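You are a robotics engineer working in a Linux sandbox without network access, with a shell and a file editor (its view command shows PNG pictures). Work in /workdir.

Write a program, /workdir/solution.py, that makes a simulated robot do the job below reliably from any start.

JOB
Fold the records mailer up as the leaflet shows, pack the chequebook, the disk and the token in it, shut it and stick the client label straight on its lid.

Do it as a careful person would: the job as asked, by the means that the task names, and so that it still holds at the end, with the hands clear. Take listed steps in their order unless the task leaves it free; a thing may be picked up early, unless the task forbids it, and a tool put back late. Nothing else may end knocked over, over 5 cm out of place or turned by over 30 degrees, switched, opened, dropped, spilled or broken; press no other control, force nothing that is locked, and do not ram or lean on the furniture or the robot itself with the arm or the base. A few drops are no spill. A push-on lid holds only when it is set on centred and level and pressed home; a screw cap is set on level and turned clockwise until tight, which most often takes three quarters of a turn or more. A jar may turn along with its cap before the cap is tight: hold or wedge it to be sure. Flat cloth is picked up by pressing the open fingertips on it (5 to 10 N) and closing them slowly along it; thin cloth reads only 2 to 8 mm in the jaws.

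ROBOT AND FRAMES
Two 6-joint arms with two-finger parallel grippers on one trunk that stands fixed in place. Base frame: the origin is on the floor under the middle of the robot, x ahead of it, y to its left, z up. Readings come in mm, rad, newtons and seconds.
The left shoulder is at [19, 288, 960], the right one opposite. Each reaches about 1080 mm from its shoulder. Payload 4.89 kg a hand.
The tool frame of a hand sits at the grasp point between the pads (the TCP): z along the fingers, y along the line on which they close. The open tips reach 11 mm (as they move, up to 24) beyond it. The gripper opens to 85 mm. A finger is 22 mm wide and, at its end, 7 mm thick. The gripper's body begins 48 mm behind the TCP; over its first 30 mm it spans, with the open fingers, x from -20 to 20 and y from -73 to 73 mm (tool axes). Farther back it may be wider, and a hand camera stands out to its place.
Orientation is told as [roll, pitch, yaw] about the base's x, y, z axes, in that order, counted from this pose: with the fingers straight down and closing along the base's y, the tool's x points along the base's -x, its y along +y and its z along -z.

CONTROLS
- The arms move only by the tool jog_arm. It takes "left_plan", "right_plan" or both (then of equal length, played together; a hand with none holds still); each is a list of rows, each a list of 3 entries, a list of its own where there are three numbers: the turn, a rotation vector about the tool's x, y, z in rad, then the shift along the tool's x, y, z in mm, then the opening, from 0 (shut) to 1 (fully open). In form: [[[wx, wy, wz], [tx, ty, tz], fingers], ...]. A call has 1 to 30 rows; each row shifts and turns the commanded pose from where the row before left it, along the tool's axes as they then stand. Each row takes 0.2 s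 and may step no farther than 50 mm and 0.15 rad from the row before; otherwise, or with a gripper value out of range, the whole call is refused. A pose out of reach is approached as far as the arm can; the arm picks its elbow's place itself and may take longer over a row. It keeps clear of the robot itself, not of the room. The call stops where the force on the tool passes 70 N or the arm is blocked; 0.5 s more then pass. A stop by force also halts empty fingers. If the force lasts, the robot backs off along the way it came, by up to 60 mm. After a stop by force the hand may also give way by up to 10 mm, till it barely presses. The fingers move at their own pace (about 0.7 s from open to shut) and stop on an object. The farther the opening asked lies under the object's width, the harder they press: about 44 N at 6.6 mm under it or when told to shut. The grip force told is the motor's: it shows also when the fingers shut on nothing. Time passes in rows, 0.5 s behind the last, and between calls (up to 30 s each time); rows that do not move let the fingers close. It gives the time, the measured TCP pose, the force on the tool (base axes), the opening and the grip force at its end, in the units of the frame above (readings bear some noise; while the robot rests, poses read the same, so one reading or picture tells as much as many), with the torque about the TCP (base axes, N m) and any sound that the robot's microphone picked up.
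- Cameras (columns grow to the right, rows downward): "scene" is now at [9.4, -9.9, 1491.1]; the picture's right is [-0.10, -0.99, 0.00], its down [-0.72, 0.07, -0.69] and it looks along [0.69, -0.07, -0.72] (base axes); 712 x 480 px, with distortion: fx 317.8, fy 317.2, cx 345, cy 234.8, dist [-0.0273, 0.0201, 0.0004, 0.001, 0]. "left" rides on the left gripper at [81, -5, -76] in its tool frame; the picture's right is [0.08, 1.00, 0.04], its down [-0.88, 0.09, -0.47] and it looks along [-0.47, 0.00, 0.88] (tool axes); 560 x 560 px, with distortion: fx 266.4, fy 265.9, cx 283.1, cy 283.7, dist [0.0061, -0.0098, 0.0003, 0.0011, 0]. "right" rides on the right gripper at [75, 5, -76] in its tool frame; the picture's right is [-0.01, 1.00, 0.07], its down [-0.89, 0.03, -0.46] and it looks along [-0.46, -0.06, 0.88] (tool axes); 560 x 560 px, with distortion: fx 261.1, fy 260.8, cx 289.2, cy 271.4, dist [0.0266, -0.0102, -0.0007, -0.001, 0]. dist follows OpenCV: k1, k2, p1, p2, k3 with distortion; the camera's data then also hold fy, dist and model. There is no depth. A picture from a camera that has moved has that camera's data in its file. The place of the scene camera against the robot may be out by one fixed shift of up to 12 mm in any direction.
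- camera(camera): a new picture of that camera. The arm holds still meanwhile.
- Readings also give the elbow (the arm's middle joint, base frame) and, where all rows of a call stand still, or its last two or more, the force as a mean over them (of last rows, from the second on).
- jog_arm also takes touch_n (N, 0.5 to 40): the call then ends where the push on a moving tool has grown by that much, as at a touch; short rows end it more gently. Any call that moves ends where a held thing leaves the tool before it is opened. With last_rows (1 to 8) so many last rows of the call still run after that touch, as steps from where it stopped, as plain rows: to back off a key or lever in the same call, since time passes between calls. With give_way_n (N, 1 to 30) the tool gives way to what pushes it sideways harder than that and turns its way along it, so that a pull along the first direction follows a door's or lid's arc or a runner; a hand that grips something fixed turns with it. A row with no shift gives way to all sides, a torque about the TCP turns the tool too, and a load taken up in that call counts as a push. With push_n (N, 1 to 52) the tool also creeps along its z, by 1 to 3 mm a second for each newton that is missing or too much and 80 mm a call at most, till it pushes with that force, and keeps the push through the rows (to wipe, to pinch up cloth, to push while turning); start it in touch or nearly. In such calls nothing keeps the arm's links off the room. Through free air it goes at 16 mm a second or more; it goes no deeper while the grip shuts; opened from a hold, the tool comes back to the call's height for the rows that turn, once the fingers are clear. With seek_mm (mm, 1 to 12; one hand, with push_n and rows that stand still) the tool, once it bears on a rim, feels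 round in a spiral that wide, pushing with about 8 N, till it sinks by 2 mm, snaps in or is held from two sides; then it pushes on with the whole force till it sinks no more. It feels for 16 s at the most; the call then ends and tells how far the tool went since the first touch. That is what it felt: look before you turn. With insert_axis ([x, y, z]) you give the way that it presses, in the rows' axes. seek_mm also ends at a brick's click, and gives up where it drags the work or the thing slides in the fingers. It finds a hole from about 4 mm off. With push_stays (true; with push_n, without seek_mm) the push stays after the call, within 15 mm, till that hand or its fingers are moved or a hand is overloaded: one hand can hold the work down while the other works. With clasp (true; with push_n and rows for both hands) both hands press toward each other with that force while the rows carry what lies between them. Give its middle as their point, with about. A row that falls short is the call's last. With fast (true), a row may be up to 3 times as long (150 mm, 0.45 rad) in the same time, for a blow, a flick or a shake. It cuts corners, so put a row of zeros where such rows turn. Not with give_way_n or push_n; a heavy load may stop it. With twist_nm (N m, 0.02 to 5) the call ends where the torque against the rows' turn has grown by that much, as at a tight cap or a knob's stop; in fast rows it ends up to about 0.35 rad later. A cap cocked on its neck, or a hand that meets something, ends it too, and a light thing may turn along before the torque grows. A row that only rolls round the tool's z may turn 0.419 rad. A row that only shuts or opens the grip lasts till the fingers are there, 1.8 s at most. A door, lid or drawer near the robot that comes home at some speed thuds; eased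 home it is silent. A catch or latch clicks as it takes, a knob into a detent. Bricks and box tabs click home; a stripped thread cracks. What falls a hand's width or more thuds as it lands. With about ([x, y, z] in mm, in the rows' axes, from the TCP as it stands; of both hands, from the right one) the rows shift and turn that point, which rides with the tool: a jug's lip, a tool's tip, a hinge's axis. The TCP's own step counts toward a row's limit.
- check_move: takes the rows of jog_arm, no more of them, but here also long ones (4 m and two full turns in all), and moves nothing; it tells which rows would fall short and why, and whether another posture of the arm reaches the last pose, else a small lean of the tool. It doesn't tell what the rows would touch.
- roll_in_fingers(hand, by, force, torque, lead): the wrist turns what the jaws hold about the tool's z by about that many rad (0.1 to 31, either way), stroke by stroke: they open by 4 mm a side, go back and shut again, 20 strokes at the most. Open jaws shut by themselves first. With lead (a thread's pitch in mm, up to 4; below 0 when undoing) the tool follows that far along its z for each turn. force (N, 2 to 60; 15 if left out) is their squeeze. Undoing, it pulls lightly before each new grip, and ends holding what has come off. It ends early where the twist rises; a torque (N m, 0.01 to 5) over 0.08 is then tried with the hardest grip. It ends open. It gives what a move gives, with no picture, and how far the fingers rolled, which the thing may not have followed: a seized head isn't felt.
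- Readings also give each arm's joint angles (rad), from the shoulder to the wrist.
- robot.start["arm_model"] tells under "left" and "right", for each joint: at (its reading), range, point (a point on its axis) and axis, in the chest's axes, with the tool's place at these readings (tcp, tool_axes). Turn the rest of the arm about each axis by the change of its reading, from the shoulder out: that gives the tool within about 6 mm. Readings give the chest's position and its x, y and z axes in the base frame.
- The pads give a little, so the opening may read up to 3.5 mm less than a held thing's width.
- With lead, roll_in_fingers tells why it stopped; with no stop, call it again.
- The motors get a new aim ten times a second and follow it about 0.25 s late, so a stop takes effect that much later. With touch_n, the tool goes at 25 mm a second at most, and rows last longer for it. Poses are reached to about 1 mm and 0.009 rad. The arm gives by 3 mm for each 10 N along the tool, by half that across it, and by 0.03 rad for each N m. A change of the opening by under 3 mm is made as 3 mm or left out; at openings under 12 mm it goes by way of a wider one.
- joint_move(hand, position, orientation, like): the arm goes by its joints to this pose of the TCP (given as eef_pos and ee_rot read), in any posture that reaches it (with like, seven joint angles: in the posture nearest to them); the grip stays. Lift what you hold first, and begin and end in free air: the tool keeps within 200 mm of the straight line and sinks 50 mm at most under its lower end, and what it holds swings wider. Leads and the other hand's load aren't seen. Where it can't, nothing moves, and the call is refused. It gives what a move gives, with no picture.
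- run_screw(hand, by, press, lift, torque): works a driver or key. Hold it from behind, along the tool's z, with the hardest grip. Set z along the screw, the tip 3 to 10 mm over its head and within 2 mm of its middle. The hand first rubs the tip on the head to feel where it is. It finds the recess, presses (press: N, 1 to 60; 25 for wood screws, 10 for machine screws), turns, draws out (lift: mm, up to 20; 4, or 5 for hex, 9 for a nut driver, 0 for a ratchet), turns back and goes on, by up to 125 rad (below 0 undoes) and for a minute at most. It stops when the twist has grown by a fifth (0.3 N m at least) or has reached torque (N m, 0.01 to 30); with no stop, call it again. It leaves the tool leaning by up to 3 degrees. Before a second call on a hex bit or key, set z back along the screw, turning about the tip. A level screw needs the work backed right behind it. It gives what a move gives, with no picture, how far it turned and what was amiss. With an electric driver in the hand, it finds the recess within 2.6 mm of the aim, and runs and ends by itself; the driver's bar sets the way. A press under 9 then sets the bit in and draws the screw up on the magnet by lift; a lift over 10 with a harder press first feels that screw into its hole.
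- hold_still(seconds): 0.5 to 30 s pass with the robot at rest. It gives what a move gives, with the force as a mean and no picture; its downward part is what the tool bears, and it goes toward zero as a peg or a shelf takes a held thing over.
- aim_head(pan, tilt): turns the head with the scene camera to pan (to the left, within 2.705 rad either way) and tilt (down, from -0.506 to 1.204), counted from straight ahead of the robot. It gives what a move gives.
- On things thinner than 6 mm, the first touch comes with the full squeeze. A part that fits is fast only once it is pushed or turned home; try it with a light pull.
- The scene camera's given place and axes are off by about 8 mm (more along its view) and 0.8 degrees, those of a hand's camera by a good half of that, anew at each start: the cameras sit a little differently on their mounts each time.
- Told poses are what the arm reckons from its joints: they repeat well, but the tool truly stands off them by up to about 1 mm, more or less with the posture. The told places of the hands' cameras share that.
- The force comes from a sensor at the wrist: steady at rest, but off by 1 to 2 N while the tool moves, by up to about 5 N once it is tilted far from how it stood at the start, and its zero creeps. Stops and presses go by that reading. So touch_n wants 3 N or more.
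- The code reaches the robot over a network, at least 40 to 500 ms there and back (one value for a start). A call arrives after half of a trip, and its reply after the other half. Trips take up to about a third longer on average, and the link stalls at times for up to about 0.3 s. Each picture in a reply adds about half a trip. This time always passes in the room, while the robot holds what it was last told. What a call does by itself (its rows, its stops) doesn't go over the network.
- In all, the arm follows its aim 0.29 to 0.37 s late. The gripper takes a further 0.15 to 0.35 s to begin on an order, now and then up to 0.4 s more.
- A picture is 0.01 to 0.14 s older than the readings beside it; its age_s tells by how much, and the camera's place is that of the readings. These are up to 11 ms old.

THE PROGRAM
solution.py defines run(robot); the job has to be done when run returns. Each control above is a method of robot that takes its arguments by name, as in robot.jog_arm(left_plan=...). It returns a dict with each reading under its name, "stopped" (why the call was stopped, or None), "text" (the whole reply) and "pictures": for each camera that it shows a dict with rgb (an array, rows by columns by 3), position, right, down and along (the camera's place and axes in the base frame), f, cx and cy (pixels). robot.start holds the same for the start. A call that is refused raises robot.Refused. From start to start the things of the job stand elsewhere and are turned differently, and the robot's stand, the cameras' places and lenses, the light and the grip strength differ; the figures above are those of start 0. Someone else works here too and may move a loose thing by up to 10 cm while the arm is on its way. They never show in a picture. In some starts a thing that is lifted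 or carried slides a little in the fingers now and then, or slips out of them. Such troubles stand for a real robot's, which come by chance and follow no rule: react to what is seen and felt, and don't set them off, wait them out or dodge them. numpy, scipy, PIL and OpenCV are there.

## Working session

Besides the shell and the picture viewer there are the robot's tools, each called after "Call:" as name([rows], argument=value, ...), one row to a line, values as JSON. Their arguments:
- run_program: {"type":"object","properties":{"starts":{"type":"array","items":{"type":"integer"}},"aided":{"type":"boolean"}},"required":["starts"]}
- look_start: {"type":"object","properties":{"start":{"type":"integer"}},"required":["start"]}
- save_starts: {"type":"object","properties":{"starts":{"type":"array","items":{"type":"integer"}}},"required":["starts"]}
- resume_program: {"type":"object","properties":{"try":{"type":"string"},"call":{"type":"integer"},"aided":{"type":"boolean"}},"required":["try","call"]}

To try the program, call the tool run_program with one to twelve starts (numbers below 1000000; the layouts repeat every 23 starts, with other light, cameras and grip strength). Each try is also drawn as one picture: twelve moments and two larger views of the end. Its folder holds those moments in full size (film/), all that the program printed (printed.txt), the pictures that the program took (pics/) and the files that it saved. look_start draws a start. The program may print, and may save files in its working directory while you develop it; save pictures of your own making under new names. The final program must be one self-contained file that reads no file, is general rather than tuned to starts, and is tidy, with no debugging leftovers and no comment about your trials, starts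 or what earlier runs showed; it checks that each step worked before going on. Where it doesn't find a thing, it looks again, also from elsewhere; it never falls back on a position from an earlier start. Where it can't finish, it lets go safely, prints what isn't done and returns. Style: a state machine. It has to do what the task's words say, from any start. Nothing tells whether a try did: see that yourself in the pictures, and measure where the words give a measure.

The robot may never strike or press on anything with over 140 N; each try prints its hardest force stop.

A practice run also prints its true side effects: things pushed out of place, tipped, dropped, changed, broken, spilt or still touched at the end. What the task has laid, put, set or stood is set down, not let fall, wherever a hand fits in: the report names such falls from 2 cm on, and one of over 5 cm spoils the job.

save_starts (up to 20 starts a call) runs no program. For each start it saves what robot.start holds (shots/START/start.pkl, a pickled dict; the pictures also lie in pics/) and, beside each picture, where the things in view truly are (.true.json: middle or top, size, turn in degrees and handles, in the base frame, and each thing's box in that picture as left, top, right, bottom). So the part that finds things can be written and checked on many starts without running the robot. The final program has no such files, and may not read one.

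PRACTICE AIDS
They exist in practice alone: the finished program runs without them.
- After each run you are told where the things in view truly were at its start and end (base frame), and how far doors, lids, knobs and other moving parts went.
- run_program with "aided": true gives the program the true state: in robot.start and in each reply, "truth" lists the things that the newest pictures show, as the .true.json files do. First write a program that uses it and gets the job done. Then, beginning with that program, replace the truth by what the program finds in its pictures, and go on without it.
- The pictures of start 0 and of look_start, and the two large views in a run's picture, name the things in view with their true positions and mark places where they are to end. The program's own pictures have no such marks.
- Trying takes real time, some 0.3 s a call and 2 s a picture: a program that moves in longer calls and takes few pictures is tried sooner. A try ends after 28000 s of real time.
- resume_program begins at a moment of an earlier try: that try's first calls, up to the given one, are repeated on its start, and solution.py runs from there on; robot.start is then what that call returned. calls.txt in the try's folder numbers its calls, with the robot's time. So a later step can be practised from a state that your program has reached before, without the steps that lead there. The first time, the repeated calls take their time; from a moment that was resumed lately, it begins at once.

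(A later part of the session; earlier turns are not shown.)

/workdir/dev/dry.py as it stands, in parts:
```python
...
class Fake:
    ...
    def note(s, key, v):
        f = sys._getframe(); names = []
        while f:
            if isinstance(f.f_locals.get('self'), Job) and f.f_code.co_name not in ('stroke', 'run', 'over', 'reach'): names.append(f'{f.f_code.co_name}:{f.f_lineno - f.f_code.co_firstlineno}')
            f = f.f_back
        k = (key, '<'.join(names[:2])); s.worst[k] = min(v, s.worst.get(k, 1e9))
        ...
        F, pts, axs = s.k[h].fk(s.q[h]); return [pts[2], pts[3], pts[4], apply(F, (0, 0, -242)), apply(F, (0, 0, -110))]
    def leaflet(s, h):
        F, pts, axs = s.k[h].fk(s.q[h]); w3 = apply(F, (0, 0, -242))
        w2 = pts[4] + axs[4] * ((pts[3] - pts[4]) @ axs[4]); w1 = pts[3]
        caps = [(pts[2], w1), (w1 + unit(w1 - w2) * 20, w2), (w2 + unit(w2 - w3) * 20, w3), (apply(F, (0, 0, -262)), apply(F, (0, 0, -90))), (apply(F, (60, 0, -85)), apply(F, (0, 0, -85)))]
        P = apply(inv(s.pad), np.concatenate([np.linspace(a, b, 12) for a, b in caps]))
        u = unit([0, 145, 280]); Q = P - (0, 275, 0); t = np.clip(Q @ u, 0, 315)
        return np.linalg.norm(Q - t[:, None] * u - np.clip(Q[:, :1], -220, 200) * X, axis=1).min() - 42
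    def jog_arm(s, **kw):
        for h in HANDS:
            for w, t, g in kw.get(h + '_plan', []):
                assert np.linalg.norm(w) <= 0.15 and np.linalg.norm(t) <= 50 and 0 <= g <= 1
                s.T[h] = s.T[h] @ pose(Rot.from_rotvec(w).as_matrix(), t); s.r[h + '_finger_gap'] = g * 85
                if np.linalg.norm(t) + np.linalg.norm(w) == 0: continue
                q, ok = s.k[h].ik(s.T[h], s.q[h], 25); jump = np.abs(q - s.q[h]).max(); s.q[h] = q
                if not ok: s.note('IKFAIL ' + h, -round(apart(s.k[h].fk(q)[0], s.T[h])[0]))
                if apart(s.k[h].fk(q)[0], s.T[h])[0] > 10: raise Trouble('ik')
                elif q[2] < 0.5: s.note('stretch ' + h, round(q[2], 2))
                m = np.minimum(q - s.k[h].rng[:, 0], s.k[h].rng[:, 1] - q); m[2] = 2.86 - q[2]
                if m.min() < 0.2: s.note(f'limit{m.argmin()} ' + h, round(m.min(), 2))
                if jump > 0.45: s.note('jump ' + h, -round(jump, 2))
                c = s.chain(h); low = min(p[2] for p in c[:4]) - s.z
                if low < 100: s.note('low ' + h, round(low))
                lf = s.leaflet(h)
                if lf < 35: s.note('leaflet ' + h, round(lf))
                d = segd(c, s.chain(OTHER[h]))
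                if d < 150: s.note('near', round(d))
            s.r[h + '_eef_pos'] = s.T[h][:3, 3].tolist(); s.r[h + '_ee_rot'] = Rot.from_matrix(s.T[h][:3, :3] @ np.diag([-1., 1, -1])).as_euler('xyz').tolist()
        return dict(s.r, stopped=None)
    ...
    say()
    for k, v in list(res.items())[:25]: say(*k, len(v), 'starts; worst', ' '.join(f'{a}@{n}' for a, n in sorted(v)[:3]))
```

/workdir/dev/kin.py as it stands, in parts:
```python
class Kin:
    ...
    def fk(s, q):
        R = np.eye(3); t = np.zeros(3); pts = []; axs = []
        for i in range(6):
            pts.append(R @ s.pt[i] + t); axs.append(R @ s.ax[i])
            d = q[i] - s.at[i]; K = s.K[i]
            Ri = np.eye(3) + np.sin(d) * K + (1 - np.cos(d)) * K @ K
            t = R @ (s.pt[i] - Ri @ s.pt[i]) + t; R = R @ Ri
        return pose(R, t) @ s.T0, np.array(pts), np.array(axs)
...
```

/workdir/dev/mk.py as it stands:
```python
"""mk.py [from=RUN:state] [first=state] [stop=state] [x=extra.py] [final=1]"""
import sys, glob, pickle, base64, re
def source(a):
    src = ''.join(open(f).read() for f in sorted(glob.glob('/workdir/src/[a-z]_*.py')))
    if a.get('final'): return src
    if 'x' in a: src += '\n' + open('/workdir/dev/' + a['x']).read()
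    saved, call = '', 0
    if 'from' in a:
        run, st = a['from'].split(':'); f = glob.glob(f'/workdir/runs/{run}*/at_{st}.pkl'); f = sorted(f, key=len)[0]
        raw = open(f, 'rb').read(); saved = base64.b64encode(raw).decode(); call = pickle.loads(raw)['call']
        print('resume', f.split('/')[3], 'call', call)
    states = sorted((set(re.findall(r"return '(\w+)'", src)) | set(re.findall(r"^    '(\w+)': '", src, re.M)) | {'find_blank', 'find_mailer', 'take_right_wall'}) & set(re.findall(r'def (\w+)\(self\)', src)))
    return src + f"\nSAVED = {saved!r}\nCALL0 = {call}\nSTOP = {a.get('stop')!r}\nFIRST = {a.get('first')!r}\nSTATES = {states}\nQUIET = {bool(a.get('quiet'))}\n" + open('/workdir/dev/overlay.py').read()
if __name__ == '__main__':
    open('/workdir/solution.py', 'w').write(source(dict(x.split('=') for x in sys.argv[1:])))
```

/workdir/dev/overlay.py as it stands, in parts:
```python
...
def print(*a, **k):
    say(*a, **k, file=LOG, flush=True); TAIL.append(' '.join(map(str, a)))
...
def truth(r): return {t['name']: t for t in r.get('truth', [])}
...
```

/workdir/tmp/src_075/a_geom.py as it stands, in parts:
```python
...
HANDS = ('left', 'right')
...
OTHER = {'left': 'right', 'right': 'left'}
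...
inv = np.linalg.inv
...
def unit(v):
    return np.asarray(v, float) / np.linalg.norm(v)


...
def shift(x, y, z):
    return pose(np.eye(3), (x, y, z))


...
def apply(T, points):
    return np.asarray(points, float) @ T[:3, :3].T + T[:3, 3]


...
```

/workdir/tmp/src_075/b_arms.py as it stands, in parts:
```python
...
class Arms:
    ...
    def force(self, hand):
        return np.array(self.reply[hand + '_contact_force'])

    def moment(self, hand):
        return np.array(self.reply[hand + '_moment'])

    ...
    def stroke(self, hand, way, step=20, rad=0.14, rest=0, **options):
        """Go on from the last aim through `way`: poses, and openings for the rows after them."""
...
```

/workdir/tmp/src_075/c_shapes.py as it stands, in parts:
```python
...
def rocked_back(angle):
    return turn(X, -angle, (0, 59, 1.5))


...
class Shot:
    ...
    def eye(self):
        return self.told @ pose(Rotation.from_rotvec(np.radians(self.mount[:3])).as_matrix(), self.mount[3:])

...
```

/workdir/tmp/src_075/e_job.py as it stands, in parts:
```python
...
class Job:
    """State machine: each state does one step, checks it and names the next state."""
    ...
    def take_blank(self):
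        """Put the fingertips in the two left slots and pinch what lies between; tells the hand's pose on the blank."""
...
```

```bash
cd /workdir && for s in 120 113; do echo "--- $s"; awk '/== fetch_blank/{n++} n>=1' runs/077_start$s/log.txt | grep -E "take_blan:[56]|break_cre|fetch_bla:1[3-7]|EYE|lost" | cut -c1-170 | head -48; done
```

```text
--- 120
69 EYE mailer match 0.91 moved -1.2 0.3 y-0.1 err 1.4 -0.7 0.2 y-0.1
72 take_blan:5 R -92,-0,7 F1,0,4 g55.3 
73 take_blan:6 R -92,-0,7 F3,-2,8 g36.7 
76 fetch_bla:14 R -93,-1,11 F0,0,-1 g36.7 M(1,0,4 y0 t0) 
77 fetch_bla:15 R -92,-1,7 F0,0,0 g36.7 M(1,0,0 y0 t0) 
== break_creases call 78 t=161
79 break_cre:4 L -30,-141,9 F1,-1,1 g0.0 
82 take_blan:5 R -92,0,7 F0,-1,4 g55.3 
83 take_blan:6 R -92,1,7 F5,-4,12 g36.7 M(0,1,0 y0 t0) 
84 break_cre:8 R -93,7,32 F0,0,0 g25.9 M(0,0,0 y0 t0) right hand): the held thing left the tool;
break_creases: the right hand lost what it held
93 EYE mailer match 0.76 moved -1.1 -0.4 y-0.4 err 1.3 0.7 0.2 y0.0 B=0
96 take_blan:5 R -92,0,7 F0,-1,4 g55.6 
97 take_blan:6 R -91,0,7 F2,-1,10 g36.7 
100 fetch_bla:14 R -92,-0,10 F0,0,0 g36.7 M(1,1,3 y0 t0) 
101 fetch_bla:15 R -92,0,7 F0,-1,3 g36.7 M(1,2,0 y1 t0) 
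== break_creases call 102 t=212
103 break_cre:4 L -30,-142,9 F1,-1,2 g0.0 
106 take_blan:5 R -92,1,8 F1,1,4 g55.3 
107 take_blan:6 R -92,1,7 F3,0,8 g36.7 M(1,1,0 y-1 t0) 
108 break_cre:8 R -93,4,26 F1,0,0 g27.5 M(1,-3,0 y0 t0) right hand): the held thing left the tool;
break_creases: the right hand lost what it held
117 EYE mailer match 0.80 moved 0.3 -3.4 y0.3 err 0.8 0.8 0.2 y0.2 B=-0
120 take_blan:5 R -93,-0,7 F1,-1,4 g55.6 
121 take_blan:6 R -93,0,7 F0,0,1 g36.7 M(0,1,0 y0 t0) right hand): the held thing left the tool;
122 take_blan:6 R -93,0,7 F4,-4,10 g36.7 
125 fetch_bla:14 R -93,-0,10 F0,0,0 g36.7 M(1,1,3 y0 t0) 
126 fetch_bla:15 R -93,-0,7 F0,0,2 g36.7 M(1,1,0 y0 t0) 
== break_creases call 127 t=263
128 break_cre:4 L -30,-143,9 F1,-1,1 g0.0 
131 take_blan:5 R -92,0,7 F0,-1,5 g55.3 
132 take_blan:6 R -93,1,7 F3,-2,12 g36.7 M(0,2,0 y0 t0) 
133 break_cre:8 R -93,21,50 F1,-1,3 g36.7 M(0,17,45 y0 t44) B=41 Lid=3 
134 break_cre:9 R -93,3,22 F0,0,-1 g36.7 M(0,2,16 y0 t12) B=14 Lid=0 
135 break_cre:10 R -93,2,22 F0,0,-1 g36.7 M(-1,2,16 y0 t13) 
136 break_cre:11 L -30,-119,12 F0,-1,1 g0.0 
137 break_cre:12 R -92,2,18 F0,0,0 g36.7 M(0,2,11 y0 t9) F=2 
138 break_cre:13 R -91,3,20 F0,0,0 g54.7 M(1,1,11 y0 t11) B=12 
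142 break_cre:16 L -30,-106,36 F1,-2,-2 g0.0 F=48 
143 break_cre:17 L -30,-141,9 F1,-1,1 g0.0 F=22 
147 EYE mailer match 0.77 moved 0.8 2.0 y-0.0 err -0.5 -1.3 0.2 y-0.3 F=21 B=12
--- 113
51 EYE mailer match 0.92 moved -1.1 -0.2 y-0.1 err 1.1 -0.3 -0.2 y0.0
54 take_blan:5 R -92,-1,7 F-1,-1,4 g55.1 
55 take_blan:6 R -92,-0,6 F1,-3,11 g36.9 
58 fetch_bla:14 R 77,40,10 F0,-2,0 g28.5 M(197,117,0 y44 t0) right hand): the held thing left the tool;
fetch_blank: the right hand lost what it held
66 EYE mailer match 0.89 moved 49.4 -1.9 y10.2 err 1.2 -0.2 -0.2 y-0.2
69 EYE mailer match 0.91 moved 0.3 -0.1 y0.1 err 0.9 -0.1 -0.2 y-0.3
72 take_blan:5 R -91,-0,6 F-2,-2,5 g55.5 
73 take_blan:6 R -91,-0,7 F1,-4,14 g36.9 
76 fetch_bla:14 R -92,-0,10 F1,-1,0 g36.9 M(0,-1,3 y0 t0) 
77 fetch_bla:15 R -92,-0,7 F1,0,1 g36.9 M(0,0,0 y0 t0) 
== break_creases call 78 t=142
79 break_cre:4 L -30,-142,10 F0,-1,-1 g0.0 
82 take_blan:5 R -92,-0,7 F1,-2,6 g55.1 
83 take_blan:6 R -91,0,7 F7,-5,12 g36.9 
84 break_cre:8 R -91,17,44 F0,-4,-1 g25.5 M(1,-6,2 y2 t2) B=3 right hand): the held thing left the tool;
break_creases: the right hand lost what it held
93 EYE mailer match 0.78 moved -0.9 -6.4 y1.1 err 1.4 0.9 -0.2 y0.4 B=3
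96 EYE mailer match 0.77 moved 0.1 0.4 y0.1 err 1.2 0.5 -0.2 y0.4
99 take_blan:5 R -92,-0,7 F1,-1,6 g55.1 
100 take_blan:6 R -91,0,7 F6,-8,16 g36.9 
103 fetch_bla:14 R -91,-0,10 F1,-1,0 g36.9 M(1,0,4 y1 t0) 
104 fetch_bla:15 R -92,-0,6 F1,-2,3 g36.9 M(1,0,0 y1 t0) 
== break_creases call 105 t=191
106 break_cre:4 L -30,-142,10 F1,-2,-1 g0.0 M(3,1,0 y0 t0) Lid=-1 
109 take_blan:5 R -93,-0,8 F1,-1,5 g55.1 
110 take_blan:6 R -92,-0,8 F5,-5,12 g36.1 M(3,0,0 y0 t0) 
111 break_cre:8 R -92,3,22 F0,-2,0 g28.1 M(2,-2,2 y0 t2) right hand): the held thing left the tool;
break_creases: the right hand lost what it held
120 EYE mailer match 0.79 moved 0.2 -2.6 y0.4 err 1.6 0.8 0.8 y-0.1 B=3
123 take_blan:5 R -93,0,7 F1,-2,5 g55.1 
124 take_blan:6 R -92,0,7 F7,-3,13 g36.9 
127 fetch_bla:14 R -92,1,11 F1,-1,0 g36.9 M(1,1,3 y1 t0) 
128 fetch_bla:15 R -92,0,7 F0,-1,1 g36.9 M(1,1,0 y1 t0) 
== break_creases call 129 t=236
130 break_cre:4 L -30,-141,9 F0,-1,-1 g0.0 M(2,0,2 y0 t2) 
133 take_blan:5 R -92,-0,8 F1,-1,5 g55.9 
134 take_blan:6 R -92,0,7 F7,-3,11 g36.9 M(1,0,0 y0 t0) 
135 break_cre:8 R -92,3,22 F0,-2,0 g25.5 M(0,-4,1 y0 t1) right hand): the held thing left the tool;
break_creases: the right hand lost what it held
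144 EYE mailer match 0.78 moved -0.7 -3.6 y0.2 err 1.0 0.0 -0.2 y0.2 B=4
147 take_blan:5 R -91,-0,6 F0,-1,6 g55.5 
148 take_blan:6 R -91,0,7 F4,-2,14 g36.9 M(2,1,0 y0 t0) 
151 fetch_bla:14 R -92,1,10 F0,0,0 g36.9 M(0,0,3 y0 t0) 
152 fetch_bla:15 R -92,0,7 F1,-1,0 g36.9 M(0,0,0 y0 t0) 
== break_creases call 153 t=281
154 break_cre:4 L -30,-142,8 F1,-1,-1 g0.0 M(2,1,0 y1 t0) 
157 take_blan:5 R -93,-0,8 F1,-1,6 g55.1 
```

```bash
cd /workdir && for d in runs/0[4-7]*; do n=$(grep -c "^break_creases: the right hand lost" $d/printed.txt 2>/dev/null); f=$(grep -c "^fetch_blank: the right hand lost" $d/printed.txt 2>/dev/null); i=$(grep -cE "^(clear_space|pack): the (right|left) hand lost" $d/printed.txt 2>/dev/null); if [ "$n$f$i" != "000" ] && [ -n "$n" ]; then echo -n "${d#runs/} b$n f$f i$i; "; fi; done; echo; ls -d runs/0[4-7]* | wc -l; grep -h "break_cre:8.*left the tool" runs/*/log.txt | cut -c1-90; grep -h "would meet" runs/077_start114/log.txt | head -1; grep -n "def rocked_back" -A6 src/c_shapes.py; grep -n "PAD_" src/c_shapes.py | head -4
```

```text
054_start16 b0 f4 i0; 054_start23 b0 f0 i1; 054_start57 b0 f0 i1; 055_start12 b0 f1 i0; 055_start27 b0 f0 i2; 055_start39 b0 f0 i2; 057_start71 b0 f0 i1; 057_start75 b0 f0 i1; 064_start9 b0 f0 i1; 065_start101 b1 f1 i0; 065_start105 b0 f0 i1; 076_start111 b0 f0 i2; 076_start113 b4 f1 i0; 076_start116 b1 f0 i0; 076_start117 b0 f0 i1; 076_start120 b6 f0 i0; 077_start113 b5 f1 i0; 077_start120 b2 f0 i1; 
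129
84 break_cre:8 R -91,17,44 F0,-4,-1 g25.5 M(1,-6,2 y2 t2) B=3 right hand): the held thing 
111 break_cre:8 R -92,3,22 F0,-2,0 g28.1 M(2,-2,2 y0 t2) right hand): the held thing left 
135 break_cre:8 R -92,3,22 F0,-2,0 g25.5 M(0,-4,1 y0 t1) right hand): the held thing left 
159 break_cre:8 R -91,3,21 F1,-2,0 g28.5 M(1,-3,0 y1 t0) right hand): the held thing left 
84 break_cre:8 R -93,7,32 F0,0,0 g25.9 M(0,0,0 y0 t0) right hand): the held thing left the
108 break_cre:8 R -93,4,26 F1,0,0 g27.5 M(1,-3,0 y0 t0) right hand): the held thing left t
77 stand_by:3 L -31,-142,120 F0,0,-2 g0.0  left hand out of reach, approached as far as the arm can: row 3 (row 3: the arm would meet
57:def rocked_back(angle):
58-    return turn(X, -angle, (0, 59, 1.5))
59-
60-
61-def mailer_shape(values):
62-    frames = {None: place_of(values) @ turn(Y, values.get('tilt', 0)) @ rocked_back(values.get('rock', 0))}
63-    for name, (parent, way, hinge, _) in PANELS.items():
42:PAD_SIZE = (740, 470)
43:PAD_THICKNESS = 4
70:    return [apply(place_of(values), slab(centred(*PAD_SIZE), -PAD_THICKNESS, 0))]
```

```bash
cd /workdir && sed -n 1,75p src/c_shapes.py; cat > dev/x_tip.py <<'E'

def break_creases(self):
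    arms = self.arms
    def tipped(a): return shift(0, 0, 2) @ rocked_back(a) @ held
    held = self.take_blank()
    try:
        for a in range(0, 30, 2):
            self.stroke('right', [tipped(a)], rest=1)
            print('   a', a, 'moment', (self.box[:3, :3].T @ arms.moment('right')).round(3).tolist(), 'F', (self.box[:3, :3].T @ arms.force('right')).round(1).tolist(), 'grip', arms.reply['right_gripper_force'], truth(arms.reply)['records mailer'].get('foot_top_z'))
    except Trouble as e: print(e)
    return 'done'
Job.break_creases = break_creases
E
python3 dev/mk.py from=077_start120:break_creases x=x_tip.py
```

```text
# ---------------------------------------------------------------- shapes, as sets of flat slabs

def rectangle(x0, x1, y0, y1):
    return np.array([(x0, y0), (x1, y0), (x1, y1), (x0, y1)], float)


def centred(length, width):
    return rectangle(-length / 2, length / 2, -width / 2, width / 2)


def slab(outline, bottom, top):
    """The lower and the upper corner for each point of a convex outline."""
    return np.array([[(x, y, bottom), (x, y, top)] for x, y in outline], float)


def blank_panels():
    """name: (parent, way from the hinge to the panel, the hinge's distance that way, slab).

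    The mailer's frame lies under the middle of its base, with x to the right and y toward the lid.
    """
    flap = [(75, 242.8), (75, 281), (72.3, 292.5), (63.5, 301.3), (51.5, 304.4)]
    panels = {'base': (None, Y, 0, centred(181.6, 118)),
              'front wall': ('base', -Y, 59, rectangle(-87.5, 87.5, -126.8, -59)),
              'back wall': ('base', Y, 59, rectangle(-87.5, 87.5, 59, 128)),
              'lid': ('back wall', Y, 128, rectangle(-79.3, 79.3, 128, 242.8)),
              'tuck flap': ('lid', Y, 242.8, flap + [(-x, y) for x, y in flap[::-1]])}
    ear = np.array([(87.5, 62), (141.5, 62), (141.5, 110), (116, 123.7), (87.5, 125.5)])
    wing = np.array([(79.3, 129), (99, 135.7), (116.5, 148), (139, 178.5), (139, 214.5), (79.3, 235.4)])
    for side, s in SIDE.items():
        for name, parent, hinge, outline in (
                ('front ear', 'front wall', 87.5, ear * (1, -1)), ('back ear', 'back wall', 87.5, ear),
                ('wing', 'lid', 79.3, wing), ('outer wall', 'base', 90.8, rectangle(90.8, 160, -60, 60)),
                ('wall top', side + ' outer wall', 160, rectangle(160, 167.3, -56, 56)),
                ('inner wall', side + ' wall top', 167.3, [(167.3, -56), (233.3, -53), (233.3, 53), (167.3, 56)])):
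            panels[f'{side} {name}'] = (parent, s * X, hinge, np.multiply(outline, (s, 1)))
    return {name: (*link, slab(outline, 0, 3)) for name, (*link, outline) in panels.items()}


PANELS = blank_panels()
CREASES = list(PANELS)[1:]
PAD_SIZE = (740, 470)
PAD_THICKNESS = 4
LABEL = centred(60, 80)
LABEL_FREE_END = rectangle(-30, 30, -40, 2)
LABEL_PINCH = (0, -26, -1)


def place_of(values):
    return level(values['x'], values['y'], values['z'], values['yaw'])


def values_of(place):
    return dict(zip('xyz', place[:3, 3]), yaw=yaw_of(place))


def rocked_back(angle):
    return turn(X, -angle, (0, 59, 1.5))


def mailer_shape(values):
    frames = {None: place_of(values) @ turn(Y, values.get('tilt', 0)) @ rocked_back(values.get('rock', 0))}
    for name, (parent, way, hinge, _) in PANELS.items():
        fold = values.get(name, 0)
        frames[name] = frames[parent] @ turn((way[1], -way[0], 0), fold, way * hinge + 1.5 * Z) if fold else frames[parent]
    return [apply(frames[name], panel[3]) for name, panel in PANELS.items()]


def pad_shape(values):
    return [apply(place_of(values), slab(centred(*PAD_SIZE), -PAD_THICKNESS, 0))]


def label_frame(values):
    return place_of(values) @ turn(X, -values['droop'], LABEL_PINCH)

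resume 077_start120 call 127
```

Call:
resume_program(try="077_start120", call=127, aided=true)

```text
start 120: the program ran to its end; ended at 283 s after 14 calls; force stops 0; side effects: none; picture: runs/078_start120/film.png
truly, at the start (base frame, mm): records mailer middle [746.0, -462.0, 731.0], turned -50.0 degrees; chequebook middle [686.0, -57.0, 737.0], turned -5.0 degrees; records mailer inside top [749.0, -460.0, 732.0], turned -50.0 degrees; disk middle [545.0, -119.0, 736.0], turned 176.0 degrees; token middle [785.0, -151.0, 737.0], turned 27.0 degrees; client label middle [1008.0, -566.0, 800.0], turned -50.0 degrees; records mailer left front ear middle [602.0, -434.0, 731.0], turned to -0.0 degrees (shut 90.0, open 0.0); records mailer front wall middle [675.0, -522.0, 731.0], turned to 0.0 degrees (shut 90.0, open 0.0); records mailer left outer wall middle [665.0, -366.0, 731.0], turned to -0.0 degrees (shut 90.0, open 0.0); records mailer left wall top middle [641.0, -337.0, 731.0], turned to -0.0 degrees (shut 90.0, open 0.0); records mailer left inner wall middle [617.0, -309.0, 731.0], turned to -0.0 degrees (shut 90.0, open 0.0); records mailer right front ear middle [749.0, -609.0, 731.0], turned to -0.0 degrees (shut 90.0, open 0.0); records mailer left back ear middle [743.0, -316.0, 731.0], turned to 0.0 degrees (shut 90.0, open 0.0); records mailer left lid wing middle [820.0, -262.0, 731.0], turned to 0.0 degrees (shut 90.0, open 0.0); blue desk pad middle [816.0, -408.0, 727.0], turned -50.0 degrees; records mailer back wall middle [818.0, -402.0, 731.0], turned to -0.0 degrees (shut 90.0, open 0.0)
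truly, at the end (base frame, mm): records mailer middle [627.0, -241.0, 731.0], turned -94.0 degrees; chequebook middle [345.0, -145.0, 733.0], turned 40.0 degrees; records mailer inside top [631.0, -241.0, 733.0], turned -94.0 degrees; disk middle [421.0, -80.0, 733.0], turned -140.0 degrees; token middle [492.0, -22.0, 733.0], turned 41.0 degrees; client label middle [1008.0, -566.0, 800.0], turned -50.0 degrees; records mailer left outer wall middle [635.0, -115.0, 731.0], turned to -0.1 degrees (shut 90.0, open 0.0); records mailer left back ear middle [727.0, -133.0, 731.0], turned to 0.3 degrees (shut 90.0, open 0.0); records mailer left wall top middle [638.0, -78.0, 731.0], turned to -0.0 degrees (shut 90.0, open 0.0); records mailer back wall middle [721.0, -247.0, 731.0], turned to -0.2 degrees (shut 90.0, open 0.0); records mailer left front ear middle [543.0, -121.0, 731.0], turned to 0.0 degrees (shut 90.0, open 0.0); records mailer left inner wall middle [640.0, -40.0, 731.0], turned to -0.0 degrees (shut 90.0, open 0.0); records mailer front wall middle [534.0, -235.0, 731.0], turned to -0.2 degrees (shut 90.0, open 0.0); records mailer left lid wing middle [819.0, -147.0, 731.0], turned to 0.3 degrees (shut 90.0, open 0.0); records mailer lid middle [812.0, -252.0, 731.0], turned to 0.3 degrees (shut 90.0, open 0.0); records mailer right outer wall middle [619.0, -366.0, 731.0], turned to -0.1 degrees (shut 90.0, open 0.0)
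truly, parts that move: records mailer left front ear turns from 90 (shut) to 0 (open) degrees: -0 at the start, -0 to 0.2 on the way, 0 at the end; records mailer front wall turns from 90 (shut) to 0 (open) degrees: 0 at the start, -0.2 to 0 on the way, -0.2 at the end; records mailer left outer wall turns from 90 (shut) to 0 (open) degrees: -0 at the start, -0.1 to 0.4 on the way, -0.1 at the end; records mailer left wall top turns from 90 (shut) to 0 (open) degrees: -0 at the start, -0 to -0 on the way, -0 at the end; records mailer left inner wall turns from 90 (shut) to 0 (open) degrees: -0 at the start, -0 to -0 on the way, -0 at the end; records mailer right front ear turns from 90 (shut) to 0 (open) degrees: -0 at the start, -0 to -0 on the way, -0 at the end; records mailer left back ear turns from 90 (shut) to 0 (open) degrees: 0 at the start, 0 to 0.4 on the way, 0.3 at the end; records mailer left lid wing turns from 90 (shut) to 0 (open) degrees: 0 at the start, 0 to 0.3 on the way, 0.3 at the end
== break_creases call 127 t=263
```

```bash
cd /workdir && cut -c1-150 runs/078*/log.txt
```

```text
== break_creases call 127 t=263
128 take_blan:3 R -92,-0,13 F0,0,0 g54.7 M(0,1,0 y0 t0) 
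129 take_blan:4 R -92,-0,7 F0,0,0 g54.7 right hand): the force on the tool changed
130 take_blan:5 R -93,-0,7 F0,-1,3 g54.7 
131 take_blan:6 R -92,-0,7 F1,-3,8 g36.7 
132 break_cre:6 R -93,0,9 F0,0,-1 g36.7 M(0,1,2 y0 t0) 
   a 0 moment [-0.003, 0.04, -0.05] F [-0.4, -0.2, -1.0] grip 25.4 [731.0, 734.0]
133 break_cre:6 R -92,1,11 F0,0,-1 g36.7 M(1,1,4 y0 t2) 
   a 2 moment [0.056, 0.055, -0.01] F [-0.2, -0.2, -0.8] grip 25.6 [732.0, 739.0]
134 break_cre:6 R -92,0,13 F0,0,-1 g36.7 M(1,1,6 y0 t4) B=2 Lid=1 
   a 4 moment [0.06, 0.005, -0.03] F [-0.4, -0.4, -0.6] grip 25.2 [732.0, 743.0]
135 break_cre:6 R -91,1,16 F0,0,0 g36.7 M(1,1,9 y0 t6) 
   a 6 moment [0.115, 0.07, -0.05] F [0.2, 0.2, -0.3] grip 25.2 [732.0, 747.0]
136 break_cre:6 R -92,1,18 F0,-1,0 g36.7 M(0,1,11 y0 t8) B=5 Lid=3 
   a 8 moment [0.204, 0.077, -0.03] F [0.5, -0.9, 0.4] grip 25.4 [733.0, 752.0]
137 break_cre:6 R -92,2,20 F-1,-1,1 g36.7 M(1,2,13 y0 t10) B=8 
   a 10 moment [0.236, 0.059, -0.01] F [-0.5, -0.6, 0.6] grip 25.2 [732.0, 755.0]
138 break_cre:6 R -92,3,22 F0,-1,1 g36.7 M(1,3,15 y0 t12) B=10 
   a 12 moment [0.203, -0.024, 0.0] F [-0.3, -0.7, 0.7] grip 25.2 [732.0, 759.0]
139 break_cre:6 R -91,3,24 F0,0,0 g36.7 M(1,3,17 y0 t13) B=11 
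   a 14 moment [0.272, 0.113, -0.06] F [0.2, 0.1, 0.3] grip 24.9 [733.0, 763.0]
140 break_cre:6 R -91,4,26 F0,-1,1 g36.7 M(1,3,19 y0 t15) 
   a 16 moment [0.271, 0.002, -0.02] F [-0.1, -0.7, 0.8] grip 25.4 [733.0, 766.0]
141 break_cre:6 R -93,4,26 F0,0,0 g25.9 M(1,-8,0 y1 t0) B=-0 Lid=0 right hand): the held thing left the tool;
the right hand lost what it held
END B=-0 Lid=0
```

Call:
save_starts(starts=[114,120,113])

```text
shots/114: start.pkl, pics/000_scene.true.json, pics/000_right.true.json, pics/000_left.true.json
shots/120: start.pkl, pics/000_scene.true.json, pics/000_right.true.json, pics/000_left.true.json
shots/113: start.pkl, pics/000_scene.true.json, pics/000_right.true.json, pics/000_left.true.json
```

```bash
cd /workdir && cat dev/kin.py; python3 - <<'E'
import pickle, numpy as np
s=pickle.load(open('shots/114/start.pkl','rb'))
for h in ('left','right'):
    m=s['arm_model'][h]
    for k in m: print(h,k,np.round(m[k],2).tolist())
E
ls runs/076_start114/film; ls shots | wc -l
```

```text
class Kin:
    """Forward and inverse kinematics of one arm from robot.start['arm_model']."""
    IDX = [0, 1, 3, 4, 5, 6]
    def __init__(s, model, chest):
        s.at = np.array(model['at'])[s.IDX]
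        s.rng = np.array(model['range'])[s.IDX]
        s.pt = np.array(model['point'])[s.IDX] + chest
        s.ax = np.array([unit(a) for a in np.array(model['axis'])[s.IDX]])
        s.T0 = pose(Rot.from_matrix(np.array(model['tool_axes']).T).as_matrix(), np.array(model['tcp']) + chest)
        s.K = np.array([np.cross(np.eye(3), a) for a in s.ax])
    def fk(s, q):
        R = np.eye(3); t = np.zeros(3); pts = []; axs = []
        for i in range(6):
            pts.append(R @ s.pt[i] + t); axs.append(R @ s.ax[i])
            d = q[i] - s.at[i]; K = s.K[i]
            Ri = np.eye(3) + np.sin(d) * K + (1 - np.cos(d)) * K @ K
            t = R @ (s.pt[i] - Ri @ s.pt[i]) + t; R = R @ Ri
        return pose(R, t) @ s.T0, np.array(pts), np.array(axs)
    def ik(s, T, q, iters=60):
        q = np.array(q, float)
        for _ in range(iters):
            F, pts, axs = s.fk(q)
            e = np.r_[(T[:3, 3] - F[:3, 3]) / 300, Rot.from_matrix(T[:3, :3] @ F[:3, :3].T).as_rotvec()]
            if np.abs(e).max() < 3e-4: break
            J = np.vstack([np.cross(axs, F[:3, 3] - pts).T / 300, axs.T])
            dq = np.linalg.solve(J.T @ J + 1e-3 * np.eye(6), J.T @ e)
            q = np.clip(q + dq * min(1, 0.3 / np.abs(dq).max()), s.rng[:, 0], s.rng[:, 1])
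        return q, np.abs(e).max() < 2e-3
left at [0.33, 0.19, 0.0, 1.62, 1.81, 1.57, 0.33]
left range [[-2.97, 2.97], [-1.66, 1.95], [0.0, 0.0], [0.03, 2.86], [-1.15, 4.76], [-2.97, 2.97], [-3.05, 3.05]]
left point [[60.0, 420.0, 0.0], [15.4, 289.4, 0.0], [15.4, 289.4, 0.0], [135.3, 386.9, 417.0], [495.8, 263.9, 324.2], [454.7, 143.7, 324.2], [549.4, 111.4, 224.2]]
left axis [[0.0, 0.0, -1.0], [0.32, 0.95, 0.0], [0.0, 0.0, 0.0], [0.32, 0.95, 0.0], [-0.32, -0.95, 0.0], [0.95, -0.32, 0.0], [-0.0, 0.0, 1.0]]
00_0s.png
01_23s.png
02_56s.png
03_83s.png
04_121s.png
05_154s.png
06_207s.png
07_260s.png
08_345s.png
09_418s.png
10_519s.png
11_557s.png
126Traceback (most recent call last):
  File "<stdin>", line 5, in <module>
    return _wrapfunc(a, 'round', decimals=decimals, out=out)
    return _wrapit(obj, method, *args, **kwds)
    result = getattr(arr, method)(*args, **kwds)
numpy._core._exceptions._UFuncOutputCastingError: Cannot cast ufunc 'multiply' output from dtype('float64') to dtype('bool') with casting rule 'same_kind'
```

```bash
cd /workdir && python3 - <<'E'
s=open('dev/dry.py').read()
s=s.replace("    def leaflet(s, h):\n", """    def caps(s, h):
        F, pts, axs = s.k[h].fk(s.q[h]); w3 = apply(F, (0, 0, -242))
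        w2 = pts[4] + axs[4] * ((pts[3] - pts[4]) @ axs[4]); w1 = pts[3]
        return [(pts[2], w1), (w1 + unit(w1 - w2) * 20, w2), (w2 + unit(w2 - w3) * 20, w3), (apply(F, (0, 0, -262)), apply(F, (0, 0, -90))), (apply(F, (60, 0, -85)), apply(F, (0, 0, -85)))]
    def upper(s, h):
        F, pts, axs = s.k[h].fk(s.q[h]); top = pts[2] + axs[2] * ((pts[1] - pts[2]) @ axs[2])
        A = np.linspace(pts[1], top, 20); B = np.concatenate([np.linspace(a, b, 12) for a, b in s.caps(OTHER[h])])
        return np.linalg.norm(A[:, None] - B, axis=2).min()
    def leaflet(s, h):
""")
s=s.replace("                if d < 150: s.note('near', round(d))\n", """                if d < 122: s.note('near', round(d))
                d = min(s.upper(k) for k in HANDS)
                if d < 170: s.note('upper', round(d))
                if os.environ.get('U') and d < 170: say(h, apply(inv(sys._getframe(1).f_locals['self'].job.box) if 0 else np.eye(4), s.T[h][:3, 3]).round(), round(d))
""")
s=s.replace("list(res.items())[:25]","list(res.items())[:45]")
open('dev/dry.py','w').write(s)
E
U=1 python3 dev/dry.py 114 2>&1 | uniq | awk '{printf "%s | ", $0} END {print ""}' | cut -c1-3500; timeout 500 python3 dev/dry.py 114 $(seq 0 22) | grep -E "upper|near"
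```

```text
114 left [ 434. -194.  823.] 149;  | limit2 right clear_space:8 1 starts; worst 0.14@114 | limit2 right set_down:1<clear_space:9 1 starts; worst 0.14@114 | limit2 right pick:5<clear_space:7 1 starts; worst 0.16@114 | upper break_creases:4 1 starts; worst 143@114 | upper take_blank:3<break_creases:5 1 starts; worst 170@114 | upper take_blank:4<break_creases:5 1 starts; worst 169@114 | upper take_blank:5<break_creases:5 1 starts; worst 168@114 | upper break_creases:8 1 starts; worst 140@114 | upper break_creases:9 1 starts; worst 148@114 | upper break_creases:17 1 starts; worst 159@114 | upper stand_by:3<break_creases:18 1 starts; worst 63@114 | upper raise_back_wall:4 1 starts; worst 117@114 | upper raise_back_wall:5 1 starts; worst 121@114 | upper raise_back_wall:11 1 starts; worst 116@114 | upper stand_by:3<raise_back_wall:12 1 starts; worst 123@114 | stretch right stand_by:3<raise_back_wall:12 1 starts; worst 0.36@114 | upper raise_front_wall:2 1 starts; worst 134@114 | upper raise_front_wall:4 1 starts; worst 167@114 | upper stand_by:3<raise_front_wall:6 1 starts; worst 123@114 | leaflet left fold_ears:8<fold_left_ears:1 1 starts; worst 25@114 | leaflet left fold_ears:9<fold_left_ears:1 1 starts; worst 25@114 | limit2 right pick:5<pack:9 1 starts; worst 0.17@114 | limit2 right pick:13<pack:9 1 starts; worst 0.15@114 | limit2 right pick:14<pack:9 1 starts; worst 0.13@114 | limit2 right pick:18<pack:9 1 starts; worst 0.14@114 | limit2 right put_in:7<pack:10 1 starts; worst 0.15@114 | low right fetch_label:8 1 starts; worst 91@114 | stretch right fetch_label:9 1 starts; worst 0.43@114 | low right fetch_label:9 1 starts; worst 89@114 | stretch right fetch_label:11 1 starts; worst 0.44@114 | low right fetch_label:11 1 starts; worst 93@114 | low right stick_label:9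 1 starts; worst 94@114 | low right stick_label:12 1 starts; worst 100@114 | low right stick_label:13 1 starts; worst 100@114 | 
upper break_creases:4 3 starts; worst 134@7 143@22 143@114
upper take_blank:3<break_creases:5 3 starts; worst 158@7 170@22 170@114
upper take_blank:4<break_creases:5 3 starts; worst 157@7 169@22 169@114
upper take_blank:5<break_creases:5 3 starts; worst 156@7 168@22 168@114
upper break_creases:8 3 starts; worst 130@7 140@22 140@114
upper break_creases:9 3 starts; worst 137@7 148@22 148@114
upper break_creases:17 3 starts; worst 148@7 158@22 159@114
upper stand_by:3<break_creases:18 4 starts; worst 63@22 63@114 76@7
upper raise_back_wall:4 3 starts; worst 117@22 117@114 131@7
upper raise_back_wall:5 3 starts; worst 121@22 121@114 132@7
upper raise_back_wall:11 3 starts; worst 115@22 116@114 135@7
upper stand_by:3<raise_back_wall:12 3 starts; worst 123@22 123@114 142@7
upper raise_front_wall:2 3 starts; worst 127@7 133@22 134@114
upper raise_front_wall:4 3 starts; worst 157@7 167@22 167@114
upper stand_by:3<raise_front_wall:6 3 starts; worst 123@22 123@114 137@7
upper break_creases:11 1 starts; worst 165@7
upper hold_base:1<break_creases:15 1 starts; worst 167@7
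upper break_creases:16 1 starts; worst 165@7
```

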